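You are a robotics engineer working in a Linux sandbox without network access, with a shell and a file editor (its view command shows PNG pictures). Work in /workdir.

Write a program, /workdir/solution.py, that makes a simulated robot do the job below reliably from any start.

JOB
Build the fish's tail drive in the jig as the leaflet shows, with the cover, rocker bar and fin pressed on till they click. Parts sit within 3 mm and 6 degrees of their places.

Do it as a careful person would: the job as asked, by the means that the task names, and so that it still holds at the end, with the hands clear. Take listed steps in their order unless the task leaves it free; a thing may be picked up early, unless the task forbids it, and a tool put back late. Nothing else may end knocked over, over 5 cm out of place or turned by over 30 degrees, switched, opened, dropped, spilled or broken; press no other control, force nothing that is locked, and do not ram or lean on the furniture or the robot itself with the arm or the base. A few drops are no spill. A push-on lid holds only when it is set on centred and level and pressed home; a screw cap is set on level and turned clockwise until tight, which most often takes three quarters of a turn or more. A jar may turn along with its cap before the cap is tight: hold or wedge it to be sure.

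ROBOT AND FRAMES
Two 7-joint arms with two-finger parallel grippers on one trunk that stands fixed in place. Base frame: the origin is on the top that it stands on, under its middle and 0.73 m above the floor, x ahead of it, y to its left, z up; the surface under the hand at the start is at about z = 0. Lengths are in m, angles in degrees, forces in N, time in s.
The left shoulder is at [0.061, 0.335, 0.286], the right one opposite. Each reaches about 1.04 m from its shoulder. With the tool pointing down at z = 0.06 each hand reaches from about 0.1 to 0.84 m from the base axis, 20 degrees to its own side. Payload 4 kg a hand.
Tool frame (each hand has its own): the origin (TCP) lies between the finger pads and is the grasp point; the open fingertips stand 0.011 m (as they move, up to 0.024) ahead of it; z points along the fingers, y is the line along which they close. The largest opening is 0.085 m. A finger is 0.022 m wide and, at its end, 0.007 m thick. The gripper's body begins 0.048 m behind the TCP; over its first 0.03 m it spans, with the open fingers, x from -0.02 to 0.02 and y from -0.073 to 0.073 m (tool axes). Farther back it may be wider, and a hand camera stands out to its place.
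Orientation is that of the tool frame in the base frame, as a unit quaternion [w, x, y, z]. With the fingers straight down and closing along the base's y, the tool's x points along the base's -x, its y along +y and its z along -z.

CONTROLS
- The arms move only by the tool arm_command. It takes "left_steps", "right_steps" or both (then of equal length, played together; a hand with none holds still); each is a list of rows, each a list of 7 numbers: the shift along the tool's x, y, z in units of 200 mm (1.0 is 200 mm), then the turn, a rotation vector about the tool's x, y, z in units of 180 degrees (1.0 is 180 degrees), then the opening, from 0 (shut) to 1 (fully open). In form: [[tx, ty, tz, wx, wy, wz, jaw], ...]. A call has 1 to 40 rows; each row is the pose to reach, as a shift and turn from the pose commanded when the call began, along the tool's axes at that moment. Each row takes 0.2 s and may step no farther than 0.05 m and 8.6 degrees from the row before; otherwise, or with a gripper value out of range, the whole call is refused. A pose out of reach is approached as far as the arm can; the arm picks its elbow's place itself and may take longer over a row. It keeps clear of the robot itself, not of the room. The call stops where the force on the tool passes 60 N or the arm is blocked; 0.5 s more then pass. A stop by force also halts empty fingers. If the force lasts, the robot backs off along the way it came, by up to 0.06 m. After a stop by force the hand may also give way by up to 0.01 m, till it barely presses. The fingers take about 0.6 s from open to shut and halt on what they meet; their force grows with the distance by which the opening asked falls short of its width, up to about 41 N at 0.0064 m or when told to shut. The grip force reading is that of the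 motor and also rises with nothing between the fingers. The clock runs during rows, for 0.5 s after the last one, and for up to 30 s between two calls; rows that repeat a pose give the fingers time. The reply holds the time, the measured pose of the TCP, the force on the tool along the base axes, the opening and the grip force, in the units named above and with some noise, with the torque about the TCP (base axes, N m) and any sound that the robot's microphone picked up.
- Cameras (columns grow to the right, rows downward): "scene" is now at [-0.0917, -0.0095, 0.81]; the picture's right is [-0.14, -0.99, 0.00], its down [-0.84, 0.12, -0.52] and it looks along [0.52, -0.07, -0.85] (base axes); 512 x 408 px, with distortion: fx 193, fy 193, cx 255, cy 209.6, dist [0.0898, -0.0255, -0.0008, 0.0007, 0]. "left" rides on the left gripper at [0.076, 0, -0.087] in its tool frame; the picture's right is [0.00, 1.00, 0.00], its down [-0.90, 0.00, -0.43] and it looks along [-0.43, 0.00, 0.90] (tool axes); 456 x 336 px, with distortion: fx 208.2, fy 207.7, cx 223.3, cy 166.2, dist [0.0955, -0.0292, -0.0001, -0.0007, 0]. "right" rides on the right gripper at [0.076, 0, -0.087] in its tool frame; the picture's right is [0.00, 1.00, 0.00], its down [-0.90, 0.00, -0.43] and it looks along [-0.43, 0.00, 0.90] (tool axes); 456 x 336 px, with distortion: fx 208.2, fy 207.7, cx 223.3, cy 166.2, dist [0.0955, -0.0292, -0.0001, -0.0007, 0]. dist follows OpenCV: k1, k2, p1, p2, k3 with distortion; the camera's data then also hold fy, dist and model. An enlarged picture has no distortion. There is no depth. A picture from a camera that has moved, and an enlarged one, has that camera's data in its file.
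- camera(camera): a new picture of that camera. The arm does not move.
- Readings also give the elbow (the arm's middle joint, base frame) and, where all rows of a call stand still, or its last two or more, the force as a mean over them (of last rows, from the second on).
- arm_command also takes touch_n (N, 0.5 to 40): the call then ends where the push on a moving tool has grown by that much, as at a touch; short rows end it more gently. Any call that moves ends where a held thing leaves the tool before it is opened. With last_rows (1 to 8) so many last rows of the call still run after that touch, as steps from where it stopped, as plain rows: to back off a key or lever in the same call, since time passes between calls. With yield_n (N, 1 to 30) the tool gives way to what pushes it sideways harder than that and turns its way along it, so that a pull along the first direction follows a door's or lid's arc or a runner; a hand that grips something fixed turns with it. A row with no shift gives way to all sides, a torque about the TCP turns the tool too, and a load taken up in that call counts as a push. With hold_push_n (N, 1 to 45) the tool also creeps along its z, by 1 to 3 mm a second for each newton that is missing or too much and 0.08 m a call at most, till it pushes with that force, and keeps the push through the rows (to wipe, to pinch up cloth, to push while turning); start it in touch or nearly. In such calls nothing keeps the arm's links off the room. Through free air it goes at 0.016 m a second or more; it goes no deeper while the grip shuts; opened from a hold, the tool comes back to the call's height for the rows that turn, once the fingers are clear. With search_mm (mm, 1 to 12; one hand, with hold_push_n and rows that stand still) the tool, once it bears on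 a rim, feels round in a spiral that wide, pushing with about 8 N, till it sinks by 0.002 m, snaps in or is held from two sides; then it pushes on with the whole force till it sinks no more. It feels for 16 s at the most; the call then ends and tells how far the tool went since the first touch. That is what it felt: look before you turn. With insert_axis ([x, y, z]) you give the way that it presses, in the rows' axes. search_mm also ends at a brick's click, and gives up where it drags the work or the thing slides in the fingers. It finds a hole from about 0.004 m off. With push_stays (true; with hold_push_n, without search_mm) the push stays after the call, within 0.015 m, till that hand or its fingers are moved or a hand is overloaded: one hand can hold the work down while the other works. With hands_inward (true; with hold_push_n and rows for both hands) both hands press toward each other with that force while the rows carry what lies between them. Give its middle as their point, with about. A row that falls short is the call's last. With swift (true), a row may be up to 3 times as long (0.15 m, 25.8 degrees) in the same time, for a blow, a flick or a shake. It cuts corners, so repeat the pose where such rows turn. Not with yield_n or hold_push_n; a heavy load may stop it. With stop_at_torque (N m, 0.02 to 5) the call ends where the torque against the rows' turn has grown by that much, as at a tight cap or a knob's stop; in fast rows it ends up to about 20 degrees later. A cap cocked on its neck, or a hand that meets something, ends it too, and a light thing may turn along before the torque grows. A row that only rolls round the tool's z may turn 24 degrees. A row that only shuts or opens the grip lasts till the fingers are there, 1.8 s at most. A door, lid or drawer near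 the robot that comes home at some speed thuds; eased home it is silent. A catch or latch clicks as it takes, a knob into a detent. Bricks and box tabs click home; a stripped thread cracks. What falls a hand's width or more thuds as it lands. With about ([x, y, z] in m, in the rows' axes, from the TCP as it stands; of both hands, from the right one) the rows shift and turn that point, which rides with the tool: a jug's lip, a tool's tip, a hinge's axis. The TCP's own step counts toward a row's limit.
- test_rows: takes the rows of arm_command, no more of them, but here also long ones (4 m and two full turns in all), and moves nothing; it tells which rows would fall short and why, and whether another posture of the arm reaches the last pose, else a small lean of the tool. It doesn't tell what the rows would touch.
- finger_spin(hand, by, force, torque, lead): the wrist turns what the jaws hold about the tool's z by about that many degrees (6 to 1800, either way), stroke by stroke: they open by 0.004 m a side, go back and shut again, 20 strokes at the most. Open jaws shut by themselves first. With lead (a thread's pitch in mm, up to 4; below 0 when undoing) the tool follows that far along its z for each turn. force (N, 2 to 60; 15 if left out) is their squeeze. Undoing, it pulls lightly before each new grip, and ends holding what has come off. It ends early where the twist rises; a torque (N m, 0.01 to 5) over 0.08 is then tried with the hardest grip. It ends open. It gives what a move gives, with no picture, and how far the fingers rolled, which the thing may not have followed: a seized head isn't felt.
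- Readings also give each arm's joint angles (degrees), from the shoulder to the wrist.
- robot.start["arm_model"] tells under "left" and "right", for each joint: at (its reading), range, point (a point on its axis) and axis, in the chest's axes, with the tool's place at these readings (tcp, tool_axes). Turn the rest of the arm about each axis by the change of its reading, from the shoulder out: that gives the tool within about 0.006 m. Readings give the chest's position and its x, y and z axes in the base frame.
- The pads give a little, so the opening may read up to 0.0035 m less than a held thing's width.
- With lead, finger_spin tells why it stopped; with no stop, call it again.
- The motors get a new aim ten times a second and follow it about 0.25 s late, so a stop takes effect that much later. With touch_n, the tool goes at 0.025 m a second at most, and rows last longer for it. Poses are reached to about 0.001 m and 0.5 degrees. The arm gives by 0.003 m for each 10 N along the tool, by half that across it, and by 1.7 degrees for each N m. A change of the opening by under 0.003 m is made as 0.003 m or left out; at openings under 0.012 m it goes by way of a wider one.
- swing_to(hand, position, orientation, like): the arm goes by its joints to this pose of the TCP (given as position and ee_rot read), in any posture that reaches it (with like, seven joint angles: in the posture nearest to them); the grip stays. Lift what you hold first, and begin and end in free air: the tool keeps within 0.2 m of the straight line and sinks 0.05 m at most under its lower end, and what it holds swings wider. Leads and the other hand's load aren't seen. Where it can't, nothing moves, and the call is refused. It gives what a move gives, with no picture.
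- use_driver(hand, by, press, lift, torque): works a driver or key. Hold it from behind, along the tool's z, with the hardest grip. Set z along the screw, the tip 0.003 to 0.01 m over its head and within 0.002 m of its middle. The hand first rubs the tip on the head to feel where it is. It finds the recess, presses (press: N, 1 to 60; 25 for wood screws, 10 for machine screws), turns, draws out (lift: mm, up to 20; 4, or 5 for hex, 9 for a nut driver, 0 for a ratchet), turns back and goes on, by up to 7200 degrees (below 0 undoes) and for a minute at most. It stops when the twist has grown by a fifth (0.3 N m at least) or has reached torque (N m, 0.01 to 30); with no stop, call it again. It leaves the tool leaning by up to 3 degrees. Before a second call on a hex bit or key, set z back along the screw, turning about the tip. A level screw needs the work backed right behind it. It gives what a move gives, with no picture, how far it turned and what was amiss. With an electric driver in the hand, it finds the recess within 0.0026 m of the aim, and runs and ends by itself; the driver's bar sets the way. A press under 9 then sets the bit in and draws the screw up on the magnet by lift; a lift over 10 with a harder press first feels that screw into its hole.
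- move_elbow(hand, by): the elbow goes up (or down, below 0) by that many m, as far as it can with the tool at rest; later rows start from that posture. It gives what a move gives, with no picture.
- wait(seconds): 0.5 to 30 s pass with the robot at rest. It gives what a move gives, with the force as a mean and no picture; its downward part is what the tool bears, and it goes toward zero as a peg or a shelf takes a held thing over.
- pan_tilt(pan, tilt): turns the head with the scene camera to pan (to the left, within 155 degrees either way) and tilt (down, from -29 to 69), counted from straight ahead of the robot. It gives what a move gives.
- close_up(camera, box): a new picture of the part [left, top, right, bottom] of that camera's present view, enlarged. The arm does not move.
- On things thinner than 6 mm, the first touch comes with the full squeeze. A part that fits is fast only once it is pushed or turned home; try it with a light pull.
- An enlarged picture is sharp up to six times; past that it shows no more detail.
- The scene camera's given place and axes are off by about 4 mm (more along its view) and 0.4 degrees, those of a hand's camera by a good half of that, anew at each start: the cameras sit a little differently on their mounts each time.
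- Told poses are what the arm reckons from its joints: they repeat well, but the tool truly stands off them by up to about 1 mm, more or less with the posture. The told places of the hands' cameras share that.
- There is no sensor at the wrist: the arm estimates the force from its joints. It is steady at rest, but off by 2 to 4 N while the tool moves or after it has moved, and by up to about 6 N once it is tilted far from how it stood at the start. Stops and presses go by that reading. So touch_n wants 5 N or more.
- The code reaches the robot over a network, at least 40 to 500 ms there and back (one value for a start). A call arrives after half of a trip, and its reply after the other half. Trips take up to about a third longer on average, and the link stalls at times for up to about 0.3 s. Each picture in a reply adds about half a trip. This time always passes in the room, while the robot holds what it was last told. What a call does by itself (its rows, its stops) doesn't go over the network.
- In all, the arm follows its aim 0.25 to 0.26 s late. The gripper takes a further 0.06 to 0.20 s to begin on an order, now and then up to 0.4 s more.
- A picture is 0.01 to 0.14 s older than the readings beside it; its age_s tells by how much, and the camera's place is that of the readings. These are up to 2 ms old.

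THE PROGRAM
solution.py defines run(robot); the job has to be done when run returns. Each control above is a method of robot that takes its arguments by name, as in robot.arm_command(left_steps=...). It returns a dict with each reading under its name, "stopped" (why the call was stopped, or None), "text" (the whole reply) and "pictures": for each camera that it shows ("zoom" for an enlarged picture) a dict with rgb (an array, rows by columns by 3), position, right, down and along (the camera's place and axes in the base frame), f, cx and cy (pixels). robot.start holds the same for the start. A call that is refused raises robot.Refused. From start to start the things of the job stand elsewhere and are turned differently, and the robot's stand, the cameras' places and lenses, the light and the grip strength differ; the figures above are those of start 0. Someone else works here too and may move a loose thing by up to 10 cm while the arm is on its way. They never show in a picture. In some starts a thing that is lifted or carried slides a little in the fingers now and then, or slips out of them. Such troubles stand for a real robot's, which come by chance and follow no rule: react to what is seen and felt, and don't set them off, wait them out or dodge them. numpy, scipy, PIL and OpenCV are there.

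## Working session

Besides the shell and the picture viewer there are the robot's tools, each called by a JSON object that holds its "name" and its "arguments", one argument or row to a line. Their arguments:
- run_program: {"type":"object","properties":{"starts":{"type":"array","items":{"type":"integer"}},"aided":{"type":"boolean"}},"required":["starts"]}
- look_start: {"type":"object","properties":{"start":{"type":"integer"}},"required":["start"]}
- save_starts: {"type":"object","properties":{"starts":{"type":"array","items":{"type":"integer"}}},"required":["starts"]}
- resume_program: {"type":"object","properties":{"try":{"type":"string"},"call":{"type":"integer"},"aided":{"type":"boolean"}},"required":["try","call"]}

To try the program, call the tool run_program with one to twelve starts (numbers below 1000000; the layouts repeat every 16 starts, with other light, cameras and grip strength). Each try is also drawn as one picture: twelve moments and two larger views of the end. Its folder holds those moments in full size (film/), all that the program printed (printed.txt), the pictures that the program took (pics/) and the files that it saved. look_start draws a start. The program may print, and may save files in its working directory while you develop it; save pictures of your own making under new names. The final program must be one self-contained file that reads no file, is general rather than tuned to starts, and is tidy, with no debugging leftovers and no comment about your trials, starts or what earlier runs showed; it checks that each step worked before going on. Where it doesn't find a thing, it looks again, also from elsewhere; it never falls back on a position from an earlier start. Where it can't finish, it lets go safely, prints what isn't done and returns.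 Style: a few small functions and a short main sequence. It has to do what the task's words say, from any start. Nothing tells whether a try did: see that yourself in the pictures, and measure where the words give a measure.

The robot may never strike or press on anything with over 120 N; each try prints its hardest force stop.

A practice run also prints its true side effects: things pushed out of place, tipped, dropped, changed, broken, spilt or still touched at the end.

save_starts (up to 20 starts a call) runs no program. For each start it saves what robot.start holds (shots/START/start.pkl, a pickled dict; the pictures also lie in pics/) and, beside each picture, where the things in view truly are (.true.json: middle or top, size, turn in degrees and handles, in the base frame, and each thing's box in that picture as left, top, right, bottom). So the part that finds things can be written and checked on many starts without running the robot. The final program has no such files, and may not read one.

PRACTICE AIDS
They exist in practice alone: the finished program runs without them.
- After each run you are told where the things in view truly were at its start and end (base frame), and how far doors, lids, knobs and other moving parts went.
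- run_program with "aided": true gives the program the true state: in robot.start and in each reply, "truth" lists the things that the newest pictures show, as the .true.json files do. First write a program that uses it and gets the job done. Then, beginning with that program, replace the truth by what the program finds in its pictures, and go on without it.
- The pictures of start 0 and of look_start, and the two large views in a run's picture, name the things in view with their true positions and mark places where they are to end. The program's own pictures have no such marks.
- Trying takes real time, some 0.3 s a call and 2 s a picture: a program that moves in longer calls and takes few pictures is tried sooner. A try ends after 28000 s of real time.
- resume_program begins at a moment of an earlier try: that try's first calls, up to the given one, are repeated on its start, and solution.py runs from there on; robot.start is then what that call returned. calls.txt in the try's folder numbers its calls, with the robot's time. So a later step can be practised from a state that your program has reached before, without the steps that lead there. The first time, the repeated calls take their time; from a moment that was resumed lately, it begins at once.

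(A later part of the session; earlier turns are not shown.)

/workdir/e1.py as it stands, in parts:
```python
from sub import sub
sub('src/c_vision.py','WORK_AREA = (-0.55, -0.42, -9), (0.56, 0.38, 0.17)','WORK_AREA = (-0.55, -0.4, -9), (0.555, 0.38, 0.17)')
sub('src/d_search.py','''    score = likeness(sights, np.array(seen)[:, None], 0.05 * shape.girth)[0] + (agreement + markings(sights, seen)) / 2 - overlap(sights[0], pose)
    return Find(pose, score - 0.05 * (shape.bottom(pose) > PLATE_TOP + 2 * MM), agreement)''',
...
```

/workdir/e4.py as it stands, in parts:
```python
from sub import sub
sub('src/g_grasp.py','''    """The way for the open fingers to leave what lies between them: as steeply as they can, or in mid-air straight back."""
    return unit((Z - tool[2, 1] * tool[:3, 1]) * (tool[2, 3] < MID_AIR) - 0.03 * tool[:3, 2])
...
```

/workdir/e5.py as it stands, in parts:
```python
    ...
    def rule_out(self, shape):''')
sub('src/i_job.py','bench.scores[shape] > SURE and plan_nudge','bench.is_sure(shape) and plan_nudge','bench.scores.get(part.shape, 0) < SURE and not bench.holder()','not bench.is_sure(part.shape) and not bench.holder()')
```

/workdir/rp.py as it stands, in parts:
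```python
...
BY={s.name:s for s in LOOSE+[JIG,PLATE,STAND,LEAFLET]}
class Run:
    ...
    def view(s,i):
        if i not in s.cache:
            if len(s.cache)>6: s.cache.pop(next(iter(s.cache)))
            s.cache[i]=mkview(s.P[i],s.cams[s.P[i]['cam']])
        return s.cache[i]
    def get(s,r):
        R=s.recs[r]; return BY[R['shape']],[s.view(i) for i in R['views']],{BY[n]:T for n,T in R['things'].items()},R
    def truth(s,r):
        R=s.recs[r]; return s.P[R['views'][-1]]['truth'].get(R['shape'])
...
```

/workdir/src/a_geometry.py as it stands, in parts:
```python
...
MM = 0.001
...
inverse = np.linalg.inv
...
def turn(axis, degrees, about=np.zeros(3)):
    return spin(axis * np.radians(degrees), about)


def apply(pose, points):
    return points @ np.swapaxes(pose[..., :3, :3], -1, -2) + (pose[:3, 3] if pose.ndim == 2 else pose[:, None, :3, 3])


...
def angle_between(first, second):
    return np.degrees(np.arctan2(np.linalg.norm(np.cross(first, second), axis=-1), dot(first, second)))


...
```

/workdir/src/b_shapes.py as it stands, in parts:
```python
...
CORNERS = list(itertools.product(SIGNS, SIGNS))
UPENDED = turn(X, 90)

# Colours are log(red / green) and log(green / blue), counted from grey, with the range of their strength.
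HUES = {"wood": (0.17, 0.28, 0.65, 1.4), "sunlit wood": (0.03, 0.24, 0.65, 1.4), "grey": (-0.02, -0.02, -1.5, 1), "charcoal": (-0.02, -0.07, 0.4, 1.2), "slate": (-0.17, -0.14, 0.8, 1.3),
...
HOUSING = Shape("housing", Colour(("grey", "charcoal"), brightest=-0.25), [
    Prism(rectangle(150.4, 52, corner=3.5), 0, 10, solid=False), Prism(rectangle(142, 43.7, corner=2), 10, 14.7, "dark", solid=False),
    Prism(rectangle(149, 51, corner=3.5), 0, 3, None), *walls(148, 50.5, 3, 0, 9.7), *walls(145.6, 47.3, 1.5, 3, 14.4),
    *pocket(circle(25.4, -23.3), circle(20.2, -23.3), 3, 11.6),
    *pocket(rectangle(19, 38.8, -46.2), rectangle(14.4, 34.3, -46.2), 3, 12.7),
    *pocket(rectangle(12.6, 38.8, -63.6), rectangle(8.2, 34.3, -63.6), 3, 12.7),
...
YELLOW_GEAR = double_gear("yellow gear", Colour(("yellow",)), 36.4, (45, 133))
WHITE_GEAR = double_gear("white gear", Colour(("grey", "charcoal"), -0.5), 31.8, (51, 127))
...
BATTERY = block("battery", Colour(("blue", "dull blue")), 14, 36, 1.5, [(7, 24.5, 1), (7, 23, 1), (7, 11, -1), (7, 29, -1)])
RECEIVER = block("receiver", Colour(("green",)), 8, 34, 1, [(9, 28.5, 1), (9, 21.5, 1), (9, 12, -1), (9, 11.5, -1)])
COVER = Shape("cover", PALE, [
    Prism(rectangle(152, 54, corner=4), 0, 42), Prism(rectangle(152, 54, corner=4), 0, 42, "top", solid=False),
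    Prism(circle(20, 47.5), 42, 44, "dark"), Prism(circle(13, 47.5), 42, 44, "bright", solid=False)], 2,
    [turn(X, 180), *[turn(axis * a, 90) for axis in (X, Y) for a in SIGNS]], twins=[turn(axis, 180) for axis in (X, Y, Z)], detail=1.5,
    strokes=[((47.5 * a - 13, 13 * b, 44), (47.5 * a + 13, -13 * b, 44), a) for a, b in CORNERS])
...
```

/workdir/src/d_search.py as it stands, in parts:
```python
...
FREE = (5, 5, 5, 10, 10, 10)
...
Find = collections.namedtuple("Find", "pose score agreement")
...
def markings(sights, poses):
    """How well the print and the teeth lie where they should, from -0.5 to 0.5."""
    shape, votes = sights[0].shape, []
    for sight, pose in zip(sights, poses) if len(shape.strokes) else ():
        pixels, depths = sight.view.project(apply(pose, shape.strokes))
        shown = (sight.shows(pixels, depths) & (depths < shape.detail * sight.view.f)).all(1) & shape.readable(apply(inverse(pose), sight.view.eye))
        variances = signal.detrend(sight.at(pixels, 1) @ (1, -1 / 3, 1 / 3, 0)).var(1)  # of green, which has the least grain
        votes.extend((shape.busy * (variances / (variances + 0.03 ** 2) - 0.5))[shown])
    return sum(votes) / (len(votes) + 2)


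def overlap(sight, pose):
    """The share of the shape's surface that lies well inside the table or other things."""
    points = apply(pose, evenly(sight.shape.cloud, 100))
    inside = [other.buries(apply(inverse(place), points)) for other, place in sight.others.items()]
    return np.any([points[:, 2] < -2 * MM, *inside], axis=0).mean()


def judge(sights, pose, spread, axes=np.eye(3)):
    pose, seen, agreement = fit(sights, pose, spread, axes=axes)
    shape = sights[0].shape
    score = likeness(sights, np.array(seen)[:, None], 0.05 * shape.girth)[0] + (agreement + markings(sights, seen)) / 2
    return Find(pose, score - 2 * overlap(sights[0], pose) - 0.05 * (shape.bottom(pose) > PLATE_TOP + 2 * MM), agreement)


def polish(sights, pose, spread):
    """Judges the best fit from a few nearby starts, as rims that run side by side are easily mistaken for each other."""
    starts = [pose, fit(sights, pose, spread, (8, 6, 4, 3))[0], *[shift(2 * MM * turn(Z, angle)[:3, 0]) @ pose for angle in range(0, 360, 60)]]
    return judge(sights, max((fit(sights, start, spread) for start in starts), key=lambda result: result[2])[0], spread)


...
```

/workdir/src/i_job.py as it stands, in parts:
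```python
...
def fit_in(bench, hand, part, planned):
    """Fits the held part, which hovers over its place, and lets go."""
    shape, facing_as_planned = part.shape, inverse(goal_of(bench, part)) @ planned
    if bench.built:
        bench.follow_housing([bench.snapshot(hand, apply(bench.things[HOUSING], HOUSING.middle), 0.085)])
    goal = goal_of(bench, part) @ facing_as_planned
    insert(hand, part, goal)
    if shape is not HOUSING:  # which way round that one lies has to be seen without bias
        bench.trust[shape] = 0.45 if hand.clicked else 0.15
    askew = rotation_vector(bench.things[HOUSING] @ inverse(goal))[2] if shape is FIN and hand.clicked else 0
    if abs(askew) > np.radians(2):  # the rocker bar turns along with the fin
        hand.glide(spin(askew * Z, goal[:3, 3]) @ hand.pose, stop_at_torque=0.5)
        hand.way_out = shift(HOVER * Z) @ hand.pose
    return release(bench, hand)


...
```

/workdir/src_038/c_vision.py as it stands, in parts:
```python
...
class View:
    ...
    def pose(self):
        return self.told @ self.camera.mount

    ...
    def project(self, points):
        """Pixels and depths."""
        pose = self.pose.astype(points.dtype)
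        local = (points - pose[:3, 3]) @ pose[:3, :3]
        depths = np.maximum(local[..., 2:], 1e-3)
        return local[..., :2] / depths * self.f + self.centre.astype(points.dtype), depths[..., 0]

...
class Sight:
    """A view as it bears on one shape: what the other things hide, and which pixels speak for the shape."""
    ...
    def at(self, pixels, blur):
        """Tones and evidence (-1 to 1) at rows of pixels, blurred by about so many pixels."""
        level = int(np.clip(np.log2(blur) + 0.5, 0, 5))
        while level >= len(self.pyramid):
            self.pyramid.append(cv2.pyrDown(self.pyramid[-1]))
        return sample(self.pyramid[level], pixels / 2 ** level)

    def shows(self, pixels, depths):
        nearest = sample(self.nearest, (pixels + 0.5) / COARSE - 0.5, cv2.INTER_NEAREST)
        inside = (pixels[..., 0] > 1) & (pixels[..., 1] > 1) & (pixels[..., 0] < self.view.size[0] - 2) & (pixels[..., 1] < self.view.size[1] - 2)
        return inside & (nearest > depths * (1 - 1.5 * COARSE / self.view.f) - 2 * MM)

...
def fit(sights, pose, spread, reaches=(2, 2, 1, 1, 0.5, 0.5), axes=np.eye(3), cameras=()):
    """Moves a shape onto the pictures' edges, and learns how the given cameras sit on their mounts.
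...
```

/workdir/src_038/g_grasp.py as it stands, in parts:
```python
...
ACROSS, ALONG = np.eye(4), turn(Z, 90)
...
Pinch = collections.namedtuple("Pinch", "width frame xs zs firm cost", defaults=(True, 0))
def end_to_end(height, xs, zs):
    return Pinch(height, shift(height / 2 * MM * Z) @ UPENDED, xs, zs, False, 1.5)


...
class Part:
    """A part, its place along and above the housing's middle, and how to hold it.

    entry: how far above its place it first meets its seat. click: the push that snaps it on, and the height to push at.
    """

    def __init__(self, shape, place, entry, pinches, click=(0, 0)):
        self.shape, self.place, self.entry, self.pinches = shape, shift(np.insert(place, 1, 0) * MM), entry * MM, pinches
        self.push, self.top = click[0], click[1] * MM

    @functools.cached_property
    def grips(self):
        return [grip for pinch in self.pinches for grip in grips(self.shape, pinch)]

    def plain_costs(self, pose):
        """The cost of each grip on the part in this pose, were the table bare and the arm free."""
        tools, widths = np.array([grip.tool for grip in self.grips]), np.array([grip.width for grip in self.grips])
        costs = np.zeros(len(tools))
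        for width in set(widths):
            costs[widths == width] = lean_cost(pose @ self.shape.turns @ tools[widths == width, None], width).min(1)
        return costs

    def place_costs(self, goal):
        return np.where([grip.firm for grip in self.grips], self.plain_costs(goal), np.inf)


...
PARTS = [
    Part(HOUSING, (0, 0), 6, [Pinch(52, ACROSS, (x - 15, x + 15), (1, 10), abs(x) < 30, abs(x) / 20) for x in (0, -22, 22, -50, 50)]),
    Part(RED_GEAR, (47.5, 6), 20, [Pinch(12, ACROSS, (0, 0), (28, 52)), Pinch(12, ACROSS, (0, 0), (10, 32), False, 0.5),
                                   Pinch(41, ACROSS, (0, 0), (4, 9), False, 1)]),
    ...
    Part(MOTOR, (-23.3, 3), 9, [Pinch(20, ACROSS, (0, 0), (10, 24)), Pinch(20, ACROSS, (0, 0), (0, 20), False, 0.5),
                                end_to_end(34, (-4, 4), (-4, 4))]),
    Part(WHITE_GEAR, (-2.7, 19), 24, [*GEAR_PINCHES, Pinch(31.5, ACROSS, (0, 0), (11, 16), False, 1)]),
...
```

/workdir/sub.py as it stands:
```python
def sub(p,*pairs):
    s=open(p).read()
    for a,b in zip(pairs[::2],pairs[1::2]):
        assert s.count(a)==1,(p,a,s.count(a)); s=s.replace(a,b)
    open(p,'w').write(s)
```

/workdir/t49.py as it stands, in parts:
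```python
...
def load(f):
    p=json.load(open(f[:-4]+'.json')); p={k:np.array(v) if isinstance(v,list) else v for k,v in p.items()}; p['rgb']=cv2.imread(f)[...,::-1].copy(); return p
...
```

```bash
cd /workdir && python3 - <<'E'
from sub import sub
sub('src/d_search.py','''        variances = signal.detrend(sight.at(pixels, 1) @ (1, -1 / 3, 1 / 3, 0)).var(1)  # of green, which has the least grain
''','''        variances = signal.detrend(sight.green(pixels)).var(1)
''','''def overlap(sight, pose):''','''def wrong_end(sight, pose):
    """Whether a double gear's nearer end shows the stripes of teeth where it should be plain, or none where it has them."""
    eye, angles = apply(inverse(pose), sight.view.eye), np.linspace(-1, 1, 41)
    toothed, bearings = eye[2] < sight.shape.middle[2], np.arctan2(eye[1], eye[0]) + angles
    heights = np.linspace(1.5, 7, 8) if toothed else np.linspace(21, 26.5, 8)
    points = np.stack(np.broadcast_arrays(5.6 * np.cos(bearings), 5.6 * np.sin(bearings), heights[:, None]), -1) * MM
    pixels, depths = sight.view.project(apply(pose, points))
    profile = signal.detrend(sight.green(pixels).mean(0))
    stripes = 2 * abs(np.average(profile * np.exp(1j * PINION_TEETH * angles), weights=np.hanning(len(angles))))
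    return sight.shows(pixels, depths).mean() > 0.8 and depths.mean() < 0.5 * MM * sight.view.f and (stripes > 0.04) != toothed


def overlap(sight, pose):''','''    return Find(pose, score - 2 * overlap''','''    if shape in (YELLOW_GEAR, WHITE_GEAR):
        score -= 0.5 * np.mean(list(map(wrong_end, sights, seen)))
    return Find(pose, score - 2 * overlap''')
sub('src/c_vision.py','''    def shows(self, pixels, depths):''','''    def green(self, pixels):
        """The log of green, which has the least grain."""
        return self.at(pixels, 1) @ (1, -1 / 3, 1 / 3, 0)

    def shows(self, pixels, depths):''')
sub('src/b_shapes.py','''UPENDED = turn(X, 90)
''','''UPENDED = turn(X, 90)
PINION_TEETH = 13
''')
E
cat > t61.py <<'E'
# twin margins
from rp import *
import os
data=[]; which=sys.argv[2].split(',')
for name in sorted(sum([glob.glob(f'runs/{p}_start*') for p in sys.argv[3:]],[]))[int(sys.argv[1])::2]:
    try: R=Run(os.path.abspath(name))
    except Exception: continue
    for r,rec in enumerate(R.recs):
        if rec['kind']!='inspect' or rec['shape'].split()[0] not in which or not R.truth(r) or rec['find'][1]<.6: continue
        tr=R.truth(r); P=rec['find'][0]; sh=BY[rec['shape']]
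        if np.linalg.norm(apply(P,sh.middle)-tr['centre'])>.005 or len(rec['views'])>2: continue
        sh,views,things,rec=R.get(r)
        def miss(T):
            dy=abs((np.degrees(np.arctan2(T[1,0],T[0,0]))-tr['yaw']+180)%360-180)
            return abs(angle_between(T[:3,2],Z)-tr['tilt'])+(dy if sh in(HOUSING,COVER) else 0)
        tws=sorted([P@tw for tw in (np.eye(4),*sh.twins)],key=miss)
        S=[Sight(v,sh,things) for v in views]; fs=[polish(S,T,FREE) for T in tws]
        seen=[fit(S,f.pose,FREE)[1] for f in fs]; marks=[markings(S,s) for s in seen]
        crops=[]
        for s in S if sh in (BATTERY,RECEIVER) else []:
            v=s.view; c=v.project(apply(P,sh.middle))[0].astype(int); a=np.maximum(c-100,0); sl=np.s_[a[1]:a[1]+200,a[0]:a[0]+200]
            crops.append(dict(img=s.pyramid[0][sl].astype(np.float16),rgb=v.rgb[sl].copy(),centre=v.centre-a,f=v.f,pose=v.pose,nearest=cv2.resize(s.nearest,tuple(v.size),interpolation=0)[sl].astype(np.float16)))
        data.append(dict(name=f'{name[5:]} r{r}',shape=sh.name,tilt=tr['tilt'],z=tr['centre'][2],finds=[tuple(f) for f in fs],seen=seen,marks=marks,crops=crops,tilts=[round(angle_between(f.pose[:3,2],Z)) for f in fs]))
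pickle.dump(data,open(f'data/tw_{which[0]}{sys.argv[1]}.pkl','wb'))
E
cat > t62.py <<'E'
import pickle,numpy as np,sys,collections
D=sum([pickle.load(open(f'/workdir/data/tw_{sys.argv[1]}{i}.pkl','rb')) for i in (0,1)],[])
def m(d): return d['finds'][0][1]-max(f[1] for f,t in list(zip(d['finds'],d['tilts']))[1:] if d['shape'] in('cover','housing') or abs(t-d['tilt'])>20 or abs(d['tilt']-90)<20 and 'gear' in d['shape']) if d['shape'] in('cover','housing') or 'gear' in d['shape'] or any(abs(t-d['tilt'])>20 for t in d['tilts']) else 9
for s in sorted({d['shape'] for d in D}):
    E=sorted([d for d in D if d['shape']==s],key=m); print(s,len(E),np.percentile([m(d) for d in E],[10,25,50,75]).round(2))
    for d in E[:int(sys.argv[2])]: print('   ',d['name'],d['tilt'],round(d['z'],3),f"margin {m(d):.2f}",d['tilts'],np.round([f[1] for f in d['finds']],2),'marks',np.round(d['marks'],2))
E
cat > par.sh <<'E'
#!/bin/sh
cd /workdir; s=$1; shift
OMP_NUM_THREADS=1 python3 $s 0 "$@" > o1.txt 2>&1 & OMP_NUM_THREADS=1 python3 $s 1 "$@" > o2.txt 2>&1; wait; cat o1.txt o2.txt
E
chmod +x par.sh; time ./par.sh t61.py yellow,white '02[4-7]' '03[28]'; python3 t62.py yellow 4
```

```text
white gear 106 [0.79 0.82 0.85 0.89]
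    038_start389 r109 90 0.015 margin -0.76 [90, 91] [0.37 1.13] marks [-0.16  0.2 ]
    038_start389 r123 127 0.013 margin 0.60 [125, 54] [1.15 0.55] marks [ 0.19 -0.06]
    025_start131 r42 0 0.022 margin 0.66 [0, 173] [1.29 0.63] marks [ 0.35 -0.02]
    027_start195 r59 0 0.022 margin 0.72 [1, 174] [1.29 0.57] marks [ 0.4  -0.15]
yellow gear 128 [0.63 0.74 0.82 0.86]
    027_start197 r31 133 0.014 margin 0.50 [135, 48] [1.31 0.81] marks [0.16 0.11]
    038_start341 r36 135 0.014 margin 0.51 [135, 46] [1.2  0.69] marks [0.11 0.02]
    032_start217 r42 0 0.014 margin 0.54 [0, 178] [1.29 0.75] marks [ 0.3  -0.24]
    038_start341 r42 135 0.014 margin 0.54 [133, 47] [1.25 0.71] marks [ 0.12 -0.01]
real	1m31.436s
user	2m56.049s
sys	0m2.265s
```

```bash
cd /workdir && time ./par.sh t61.py battery,receiver '02[4-7]' '03[28]'; python3 t62.py battery 9
```

```text
battery 122 [0.01 0.09 0.14 0.19]
    026_start178 r57 0 0.071 margin -0.16 [3, 91, 89, 178] [0.96 1.13 0.97 1.08] marks [-0.04  0.   -0.14  0.  ]
    026_start168 r67 0 0.071 margin -0.07 [2, 90, 90, 178] [1.07 1.08 1.14 0.93] marks [ 0.14  0.    0.   -0.16]
    024_start110 r56 0 0.071 margin -0.06 [8, 91, 90, 172] [0.92 0.98 0.86 0.98] marks [-0.1  0.   0.   0. ]
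    027_start200 r127 0 0.071 margin -0.05 [1, 89, 90, 180] [1.07 1.06 1.11 0.93] marks [ 0.09  0.    0.   -0.16]
    024_start104 r79 0 0.071 margin -0.04 [3, 91, 89, 177] [0.96 1.   1.   0.97] marks [0.08 0.   0.   0.  ]
    032_start210 r59 0 0.071 margin -0.03 [1, 89, 91, 179] [1.   1.03 1.   1.  ] marks [0.08 0.   0.   0.  ]
    027_start195 r70 0 0.071 margin -0.00 [1, 91, 89, 179] [1.09 1.09 1.02 0.92] marks [ 0.28  0.    0.   -0.24]
    032_start222 r56 0 0.071 margin -0.00 [16, 90, 89, 166] [0.99 0.99 0.96 0.94] marks [-0.02  0.    0.    0.  ]
    032_start218 r62 0 0.071 margin -0.00 [2, 91, 89, 178] [1.08 1.08 0.93 0.94] marks [ 0.19  0.   -0.16 -0.04]
receiver 113 [0.09 0.14 0.19 0.22]
    026_start186 r67 0 0.07 margin -0.03 [5, 88, 91, 176] [1.06 1.09 0.82 0.77] marks [ 0.14  0.23 -0.01 -0.15]
    027_start196 r89 0 0.07 margin -0.02 [0, 90, 90, 180] [1.12 1.03 1.14 0.85] marks [ 0.08  0.09  0.23 -0.19]
    025_start101 r81 0 0.025 margin 0.00 [3, 89, 90, 177] [1.16 1.16 1.   1.08] marks [ 0.2  -0.12 -0.15 -0.15]
    027_start195 r76 0 0.07 margin 0.01 [5, 90, 90, 175] [1.04 1.03 1.   0.98] marks [ 0.28 -0.02 -0.01 -0.08]
    024_start110 r62 0 0.07 margin 0.03 [5, 90, 90, 175] [1.17 1.11 1.03 1.15] marks [0.16 0.   0.   0.  ]
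    027_start199 r70 0 0.07 margin 0.03 [6, 91, 89, 174] [1.09 1.05 1.06 0.93] marks [ 0.09 -0.01 -0.01 -0.15]
    032_start210 r66 0 0.07 margin 0.05 [2, 90, 90, 178] [1.09 1.04 1.02 0.85] marks [ 0.3  -0.01 -0.02 -0.21]
    025_start134 r62 0 0.07 margin 0.06 [2, 89, 91, 178] [1.05 0.91 1.   0.79] marks [ 0.27 -0.06 -0.04 -0.21]
    038_start368 r67 0 0.07 margin 0.07 [4, 91, 89, 175] [1.15 1.01 1.09 0.93] marks [ 0.11  0.    0.   -0.15]
real	2m12.233s
user	3m59.270s
sys	0m1.812s
```

```bash
cd /workdir && time ./par.sh t61.py cover,housing,motor '02[67]' '03[28]'; python3 t62.py cover 7
```

```text
cover 77 [-0.13 -0.08  0.15  0.21]
    032_start217 r112 90 0.076 margin -0.16 [90, 90, 90, 90] [0.89 1.05 0.91 0.79] marks [-0.07  0.27  0.07 -0.27]
    026_start181 r127 0 0.083 margin -0.15 [1, 1, 179, 179] [0.61 0.73 0.76 0.73] marks [-0.22  0.22  0.    0.  ]
    026_start186 r74 0 0.083 margin -0.15 [0, 0, 179, 180] [0.44 0.54 0.5  0.59] marks [-0.18  0.18  0.    0.  ]
    032_start213 r97 0 0.083 margin -0.15 [0, 0, 178, 178] [0.53 0.68 0.59 0.64] marks [-0.22  0.22  0.    0.  ]
    026_start143 r84 0 0.083 margin -0.15 [1, 1, 179, 179] [0.48 0.63 0.56 0.53] marks [-0.2  0.2  0.   0. ]
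    026_start188 r94 0 0.083 margin -0.14 [1, 0, 180, 179] [0.52 0.66 0.6  0.55] marks [-0.18  0.18  0.    0.  ]
    038_start378 r119 0 0.083 margin -0.14 [1, 179, 0, 179] [0.42 0.53 0.55 0.56] marks [-0.22  0.    0.22  0.  ]
housing 81 [0.18 0.2  0.23 0.25]
    027_start196 r39 0 0.072 margin 0.12 [1, 1] [0.9  0.78] marks [0.32 0.3 ]
    027_start193 r23 0 0.072 margin 0.13 [0, 0] [0.83 0.7 ] marks [0.33 0.25]
    026_start178 r17 0 0.022 margin 0.16 [0, 1] [1.17 1.01] marks [0.3  0.32]
    027_start197 r23 0 0.072 margin 0.16 [1, 2] [0.75 0.59] marks [0.29 0.28]
    027_start199 r22 0 0.072 margin 0.16 [0, 0] [1.02 0.86] marks [0.33 0.31]
    038_start208 r15 0 0.022 margin 0.17 [0, 0] [1.24 1.07] marks [0.32 0.32]
    038_start309 r20 0 0.072 margin 0.17 [1, 2] [1.02 0.85] marks [0.29 0.29]
motor 88 [0.17 0.21 0.32 9.  ]
    038_start208 r74 0 0.07 margin 0.05 [1, 180] [0.68 0.63] marks [0. 0.]
    026_start143 r45 0 0.07 margin 0.07 [1, 169] [0.65 0.59] marks [0. 0.]
    038_start389 r93 0 0.07 margin 0.10 [0, 179] [0.7 0.6] marks [0. 0.]
    032_start222 r42 0 0.07 margin 0.12 [1, 179] [0.72 0.6 ] marks [0. 0.]
    027_start197 r55 0 0.07 margin 0.15 [1, 168] [0.66 0.51] marks [0. 0.]
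    032_start210 r44 0 0.07 margin 0.15 [0, 152] [0.68 0.53] marks [0. 0.]
    027_start193 r49 0 0.07 margin 0.15 [1, 179] [0.63 0.48] marks [0. 0.]
real	3m52.635s
user	7m20.409s
sys	0m1.426s
```

```bash
cd /workdir && python3 - <<'E'
from sub import sub
sub('src/i_job.py','''    if shape is not HOUSING:  # which way round that one lies has to be seen without bias
        bench.trust[shape] = 0.45 if hand.clicked else 0.15
''','''    bench.trust[shape] = 0.45 if hand.clicked else part.trust
''')
sub('src/g_grasp.py','''the push that snaps it on, and the height to push at.
    """

    def __init__(self, shape, place, entry, pinches, click=(0, 0)):''','''the push that snaps it on, and the height to push at.
    trust: how far having felt it go in counts, when it is looked at afterwards.
    """

    def __init__(self, shape, place, entry, pinches, click=(0, 0), trust=0.25):''',
'self.push, self.top = click[0], click[1] * MM','self.push, self.top, self.trust = click[0], click[1] * MM, trust',
'''    Part(HOUSING, (0, 0), 6, [Pinch(52, ACROSS, (x - 15, x + 15), (1, 10), abs(x) < 30, abs(x) / 20) for x in (0, -22, 22, -50, 50)]),''',
'''    Part(HOUSING, (0, 0), 6, [Pinch(52, ACROSS, (x - 15, x + 15), (1, 10), abs(x) < 30, abs(x) / 20)
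                              for x in (0, -22, 22, -50, 50)], trust=0.05),''',
'''end_to_end(34, (-4, 4), (-4, 4))]),''','''end_to_end(34, (-4, 4), (-4, 4))], trust=0.15),''')
E
sed -i "s/if d\['shape'\]==s\],key=m)/if d['shape']==s and (d['z']<.06 or s=='housing')],key=m)/" t62.py; python3 t62.py battery 10; python3 t62.py cover 8 | grep -v -A8 housing | head -9;  python3 t62.py cover 5 | tail -6
```

```text
battery 66 [0.1  0.14 0.18 0.21]
    025_start101 r74 0 0.018 margin 0.06 [0, 90, 90, 180] [1.27 1.03 0.95 1.21] marks [ 0.25  0.07 -0.05  0.03]
    027_start197 r66 0 0.018 margin 0.07 [0, 90, 90, 180] [1.27 0.97 0.95 1.2 ] marks [ 0.24  0.02 -0.01 -0.  ]
    038_start309 r66 0 0.018 margin 0.08 [0, 89, 91, 180] [1.29 0.99 1.08 1.21] marks [ 0.23 -0.05  0.1  -0.02]
    024_start101 r95 0 0.018 margin 0.08 [0, 89, 91, 180] [1.29 1.05 1.01 1.21] marks [0.26 0.06 0.07 0.01]
    025_start160 r58 20 0.023 margin 0.09 [21, 72, 108, 159] [1.39 1.2  1.21 1.3 ] marks [ 0.14  0.01 -0.   -0.03]
    038_start341 r85 0 0.018 margin 0.10 [0, 89, 91, 180] [1.22 0.86 0.93 1.12] marks [ 0.29  0.    0.03 -0.  ]
    026_start181 r101 0 0.018 margin 0.10 [1, 90, 90, 179] [1.27 1.01 1.01 1.17] marks [ 0.25  0.13  0.06 -0.05]
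    038_start368 r50 20 0.023 margin 0.10 [21, 71, 109, 159] [1.4  1.21 1.17 1.3 ] marks [ 0.14  0.01 -0.01 -0.05]
    032_start210 r53 0 0.018 margin 0.10 [0, 89, 91, 180] [1.24 0.94 0.83 1.13] marks [ 0.35  0.15 -0.16 -0.02]
    025_start134 r51 0 0.018 margin 0.11 [0, 90, 90, 180] [1.25 1.07 1.04 1.14] marks [ 0.21 -0.01  0.   -0.02]
receiver 64 [0.16 0.18 0.21 0.23]
    025_start101 r81 0 0.025 margin 0.00 [3, 89, 90, 177] [1.16 1.16 1.   1.08] marks [ 0.2  -0.12 -0.15 -0.15]
    025_start132 r57 0 0.025 margin 0.10 [0, 90, 90, 180] [1.27 1.17 1.14 1.01] marks [ 0.24 -0.04  0.   -0.21]
    025_start131 r55 0 0.025 margin 0.11 [0, 90, 90, 180] [1.4  1.28 1.19 1.13] marks [ 0.3  -0.08 -0.16 -0.19]
    027_start193 r67 0 0.025 margin 0.14 [1, 90, 90, 179] [1.32 1.18 1.16 1.18] marks [ 0.32 -0.12 -0.12 -0.15]
    026_start176 r65 0 0.025 margin 0.14 [2, 89, 91, 178] [1.3  1.05 1.15 1.07] marks [ 0.24 -0.1  -0.02 -0.13]
    025_start134 r58 0 0.025 margin 0.15 [3, 91, 89, 177] [1.23 1.08 1.08 0.95] marks [ 0.24 -0.11 -0.16 -0.15]
    025_start133 r78 0 0.025 margin 0.16 [2, 90, 90, 178] [1.23 1.08 1.05 0.96] marks [ 0.27 -0.15 -0.17 -0.17]
    032_start214 r64 0 0.025 margin 0.16 [1, 90, 90, 179] [1.38 1.22 1.18 1.14] marks [ 0.26 -0.09 -0.13 -0.21]
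    032_start217 r77 0 0.025 margin 0.16 [1, 90, 90, 179] [1.38 1.22 1.22 1.14] marks [ 0.25 -0.11 -0.07 -0.18]
    032_start210 r61 0 0.025 margin 0.17 [1, 90, 90, 179] [1.3  1.13 1.13 1.08] marks [ 0.27 -0.11 -0.14 -0.13]
cover 44 [0.13 0.17 0.2  0.24]
    032_start217 r98 90 0.027 margin -0.08 [90, 90, 90, 90] [1.01 1.06 1.1  1.03] marks [ 0.01  0.    0.   -0.04]
    027_start204 r76 0 0.022 margin 0.07 [1, 179, 1, 179] [1.24 1.17 1.02 1.14] marks [ 0.27  0.   -0.27  0.  ]
    038_start208 r126 0 0.022 margin 0.12 [1, 1, 180, 180] [1.16 0.94 1.04 0.97] marks [ 0.23 -0.23  0.    0.  ]
    032_start213 r92 0 0.022 margin 0.12 [0, 0, 180, 180] [1.02 0.87 0.84 0.89] marks [ 0.17 -0.17  0.    0.  ]
    027_start196 r96 0 0.022 margin 0.13 [0, 0, 180, 180] [1.29 1.04 1.16 1.13] marks [ 0.31 -0.32  0.    0.  ]
    038_start389 r153 0 0.022 margin 0.15 [0, 0, 180, 180] [0.96 0.75 0.77 0.81] marks [ 0.21 -0.21  0.    0.  ]
    032_start213 r16 0 0.022 margin 0.15 [0, 1, 180, 180] [1.02 0.81 0.84 0.87] marks [ 0.22 -0.22  0.    0.  ]
    026_start176 r81 0 0.022 margin 0.16 [0, 0, 180, 180] [1.05 0.86 0.88 0.89] marks [ 0.19 -0.19  0.    0.  ]
motor 58 [0.28 0.32 0.38 9.  ]
    027_start195 r52 0 0.017 margin 0.24 [3, 180] [0.74 0.5 ] marks [0. 0.]
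    038_start341 r69 0 0.017 margin 0.26 [1, 178] [0.7  0.44] marks [0. 0.]
    027_start200 r107 0 0.017 margin 0.27 [2, 178] [0.74 0.47] marks [0. 0.]
    027_start197 r50 0 0.017 margin 0.27 [2, 178] [0.79 0.52] marks [0. 0.]
    026_start185 r40 0 0.017 margin 0.28 [1, 178] [0.81 0.53] marks [0. 0.]
```

```bash
cd /workdir && python3 - <<'E'
import pickle,numpy as np
for k in ('battery','cover'):
    D=sum([pickle.load(open(f'/workdir/data/tw_{k}{i}.pkl','rb')) for i in (0,1)],[])
    for s in sorted({d['shape'] for d in D}-{'motor'}):
        out=[]
        for d in D:
            if d['shape']!=s or d['z']>.06 and s!='housing': continue
            v=np.array([f[1] for f in d['finds']])+d['marks']
            riv=[x for x,t in list(zip(v,d['tilts']))[1:] if s in('cover','housing') or abs(t-d['tilt'])>20]
            if riv: out.append((round(v[0]-max(riv),2),d['name'],d['tilt']))
        print(s,[(float(a),b,c) for a,b,c in sorted(out)[:5]])
    for d in D:
        if d['tilt']>45 and d['shape'] in('battery','receiver','cover'): print('  ',d['name'],d['shape'],d['tilt'],d['tilts'],np.round([f[1] for f in d['finds']],2),np.round(d['marks'],2))
E
grep -n "Find(\|score, _\|_replace" src/*.py
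```

```text
battery [(0.26, '025_start160 r58', 20), (0.28, '025_start101 r74', 0), (0.3, '038_start368 r50', 20), (0.31, '027_start197 r66', 0), (0.32, '038_start309 r66', 0)]
receiver [(0.33, '025_start101 r81', 0), (0.37, '025_start132 r57', 0), (0.41, '026_start176 r65', 0), (0.48, '027_start199 r66', 0), (0.49, '025_start131 r55', 0)]
   024_start110 r51 battery 90 [90, 90, 90, 89] [1.36 1.08 0.9  0.91] [ 0.37 -0.18  0.01  0.  ]
   026_start143 r66 receiver 107 [107, 90, 90, 73] [1.37 1.14 1.07 1.09] [ 0.38 -0.19 -0.19 -0.21]
   026_start143 r69 receiver 90 [90, 90, 91, 89] [1.4  1.11 1.08 1.1 ] [ 0.39 -0.21 -0.2  -0.19]
   026_start176 r69 receiver 90 [90, 90, 90, 90] [1.09 1.36 1.05 1.01] [-0.21  0.39 -0.2  -0.2 ]
   024_start104 r73 battery 90 [90, 90, 85, 96] [1.45 1.17 0.78 0.74] [ 0.38 -0.19  0.01  0.01]
   024_start112 r85 receiver 90 [89, 91, 72, 108] [1.06 1.24 1.02 1.  ] [-0.13  0.2  -0.17 -0.08]
   024_start112 r89 receiver 90 [89, 91, 89, 91] [0.94 0.9  0.96 1.27] [-0.18 -0.18 -0.21  0.37]
   026_start168 r61 battery 90 [106, 74, 90, 90] [0.73 0.72 1.41 1.14] [ 0.09 -0.05  0.36 -0.18]
   026_start188 r74 battery 90 [73, 107, 90, 90] [0.83 0.82 1.15 1.44] [-0.    0.09 -0.19  0.39]
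   026_start188 r77 battery 90 [92, 88, 89, 91] [1.49 1.24 1.07 1.05] [ 0.39 -0.07 -0.    0.  ]
   027_start200 r121 battery 90 [90, 90, 106, 107] [1.04 1.3  0.82 0.72] [-0.19  0.38  0.09  0.09]
   032_start222 r52 battery 90 [90, 90, 95, 88] [1.4  1.11 0.89 0.96] [ 0.37 -0.19  0.08  0.02]
   038_start360 r53 battery 90 [88, 92, 89, 90] [1.1  1.04 1.16 1.46] [ 0.05 -0.07 -0.19  0.39]
cover [(-0.07, '032_start217 r98', 90), (0.29, '032_start213 r92', 0), (0.34, '026_start186 r70', 0), (0.34, '027_start204 r76', 0), (0.35, '026_start176 r81', 0)]
housing [(0.14, '026_start178 r17', 0), (0.14, '027_start196 r39', 0), (0.16, '032_start213 r17', 0), (0.16, '032_start222 r20', 0), (0.17, '026_start168 r16', 0)]
   032_start217 r98 cover 90 [90, 90, 90, 90] [1.01 1.06 1.1  1.03] [ 0.01  0.    0.   -0.04]
   032_start217 r102 cover 90 [90, 90, 90, 90] [0.72 0.7  0.67 0.57] [ 0.    0.07  0.   -0.07]
   032_start217 r108 cover 90 [90, 90, 90, 90] [0.71 0.71 0.7  0.58] [ 0.    0.09  0.   -0.09]
   032_start217 r112 cover 90 [90, 90, 90, 90] [0.89 1.05 0.91 0.79] [-0.07  0.27  0.07 -0.27]
src/d_search.py:124:    return Find(pose, score - 2 * overlap(sights[0], pose) - 0.05 * (shape.bottom(pose) > PLATE_TOP + 2 * MM), agreement)
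src/d_search.py:173:        return find._replace(score=find.score + bonus + trust * near)
src/g_grasp.py:247:            free.append(grip._replace(cost=grip.cost + (20 if from_tail else cost)))
src/h_bench.py:240:            pose, score, _ = search(shape, self.views, self.things, nearby, hints, self.trust.get(shape, 0.05))
```

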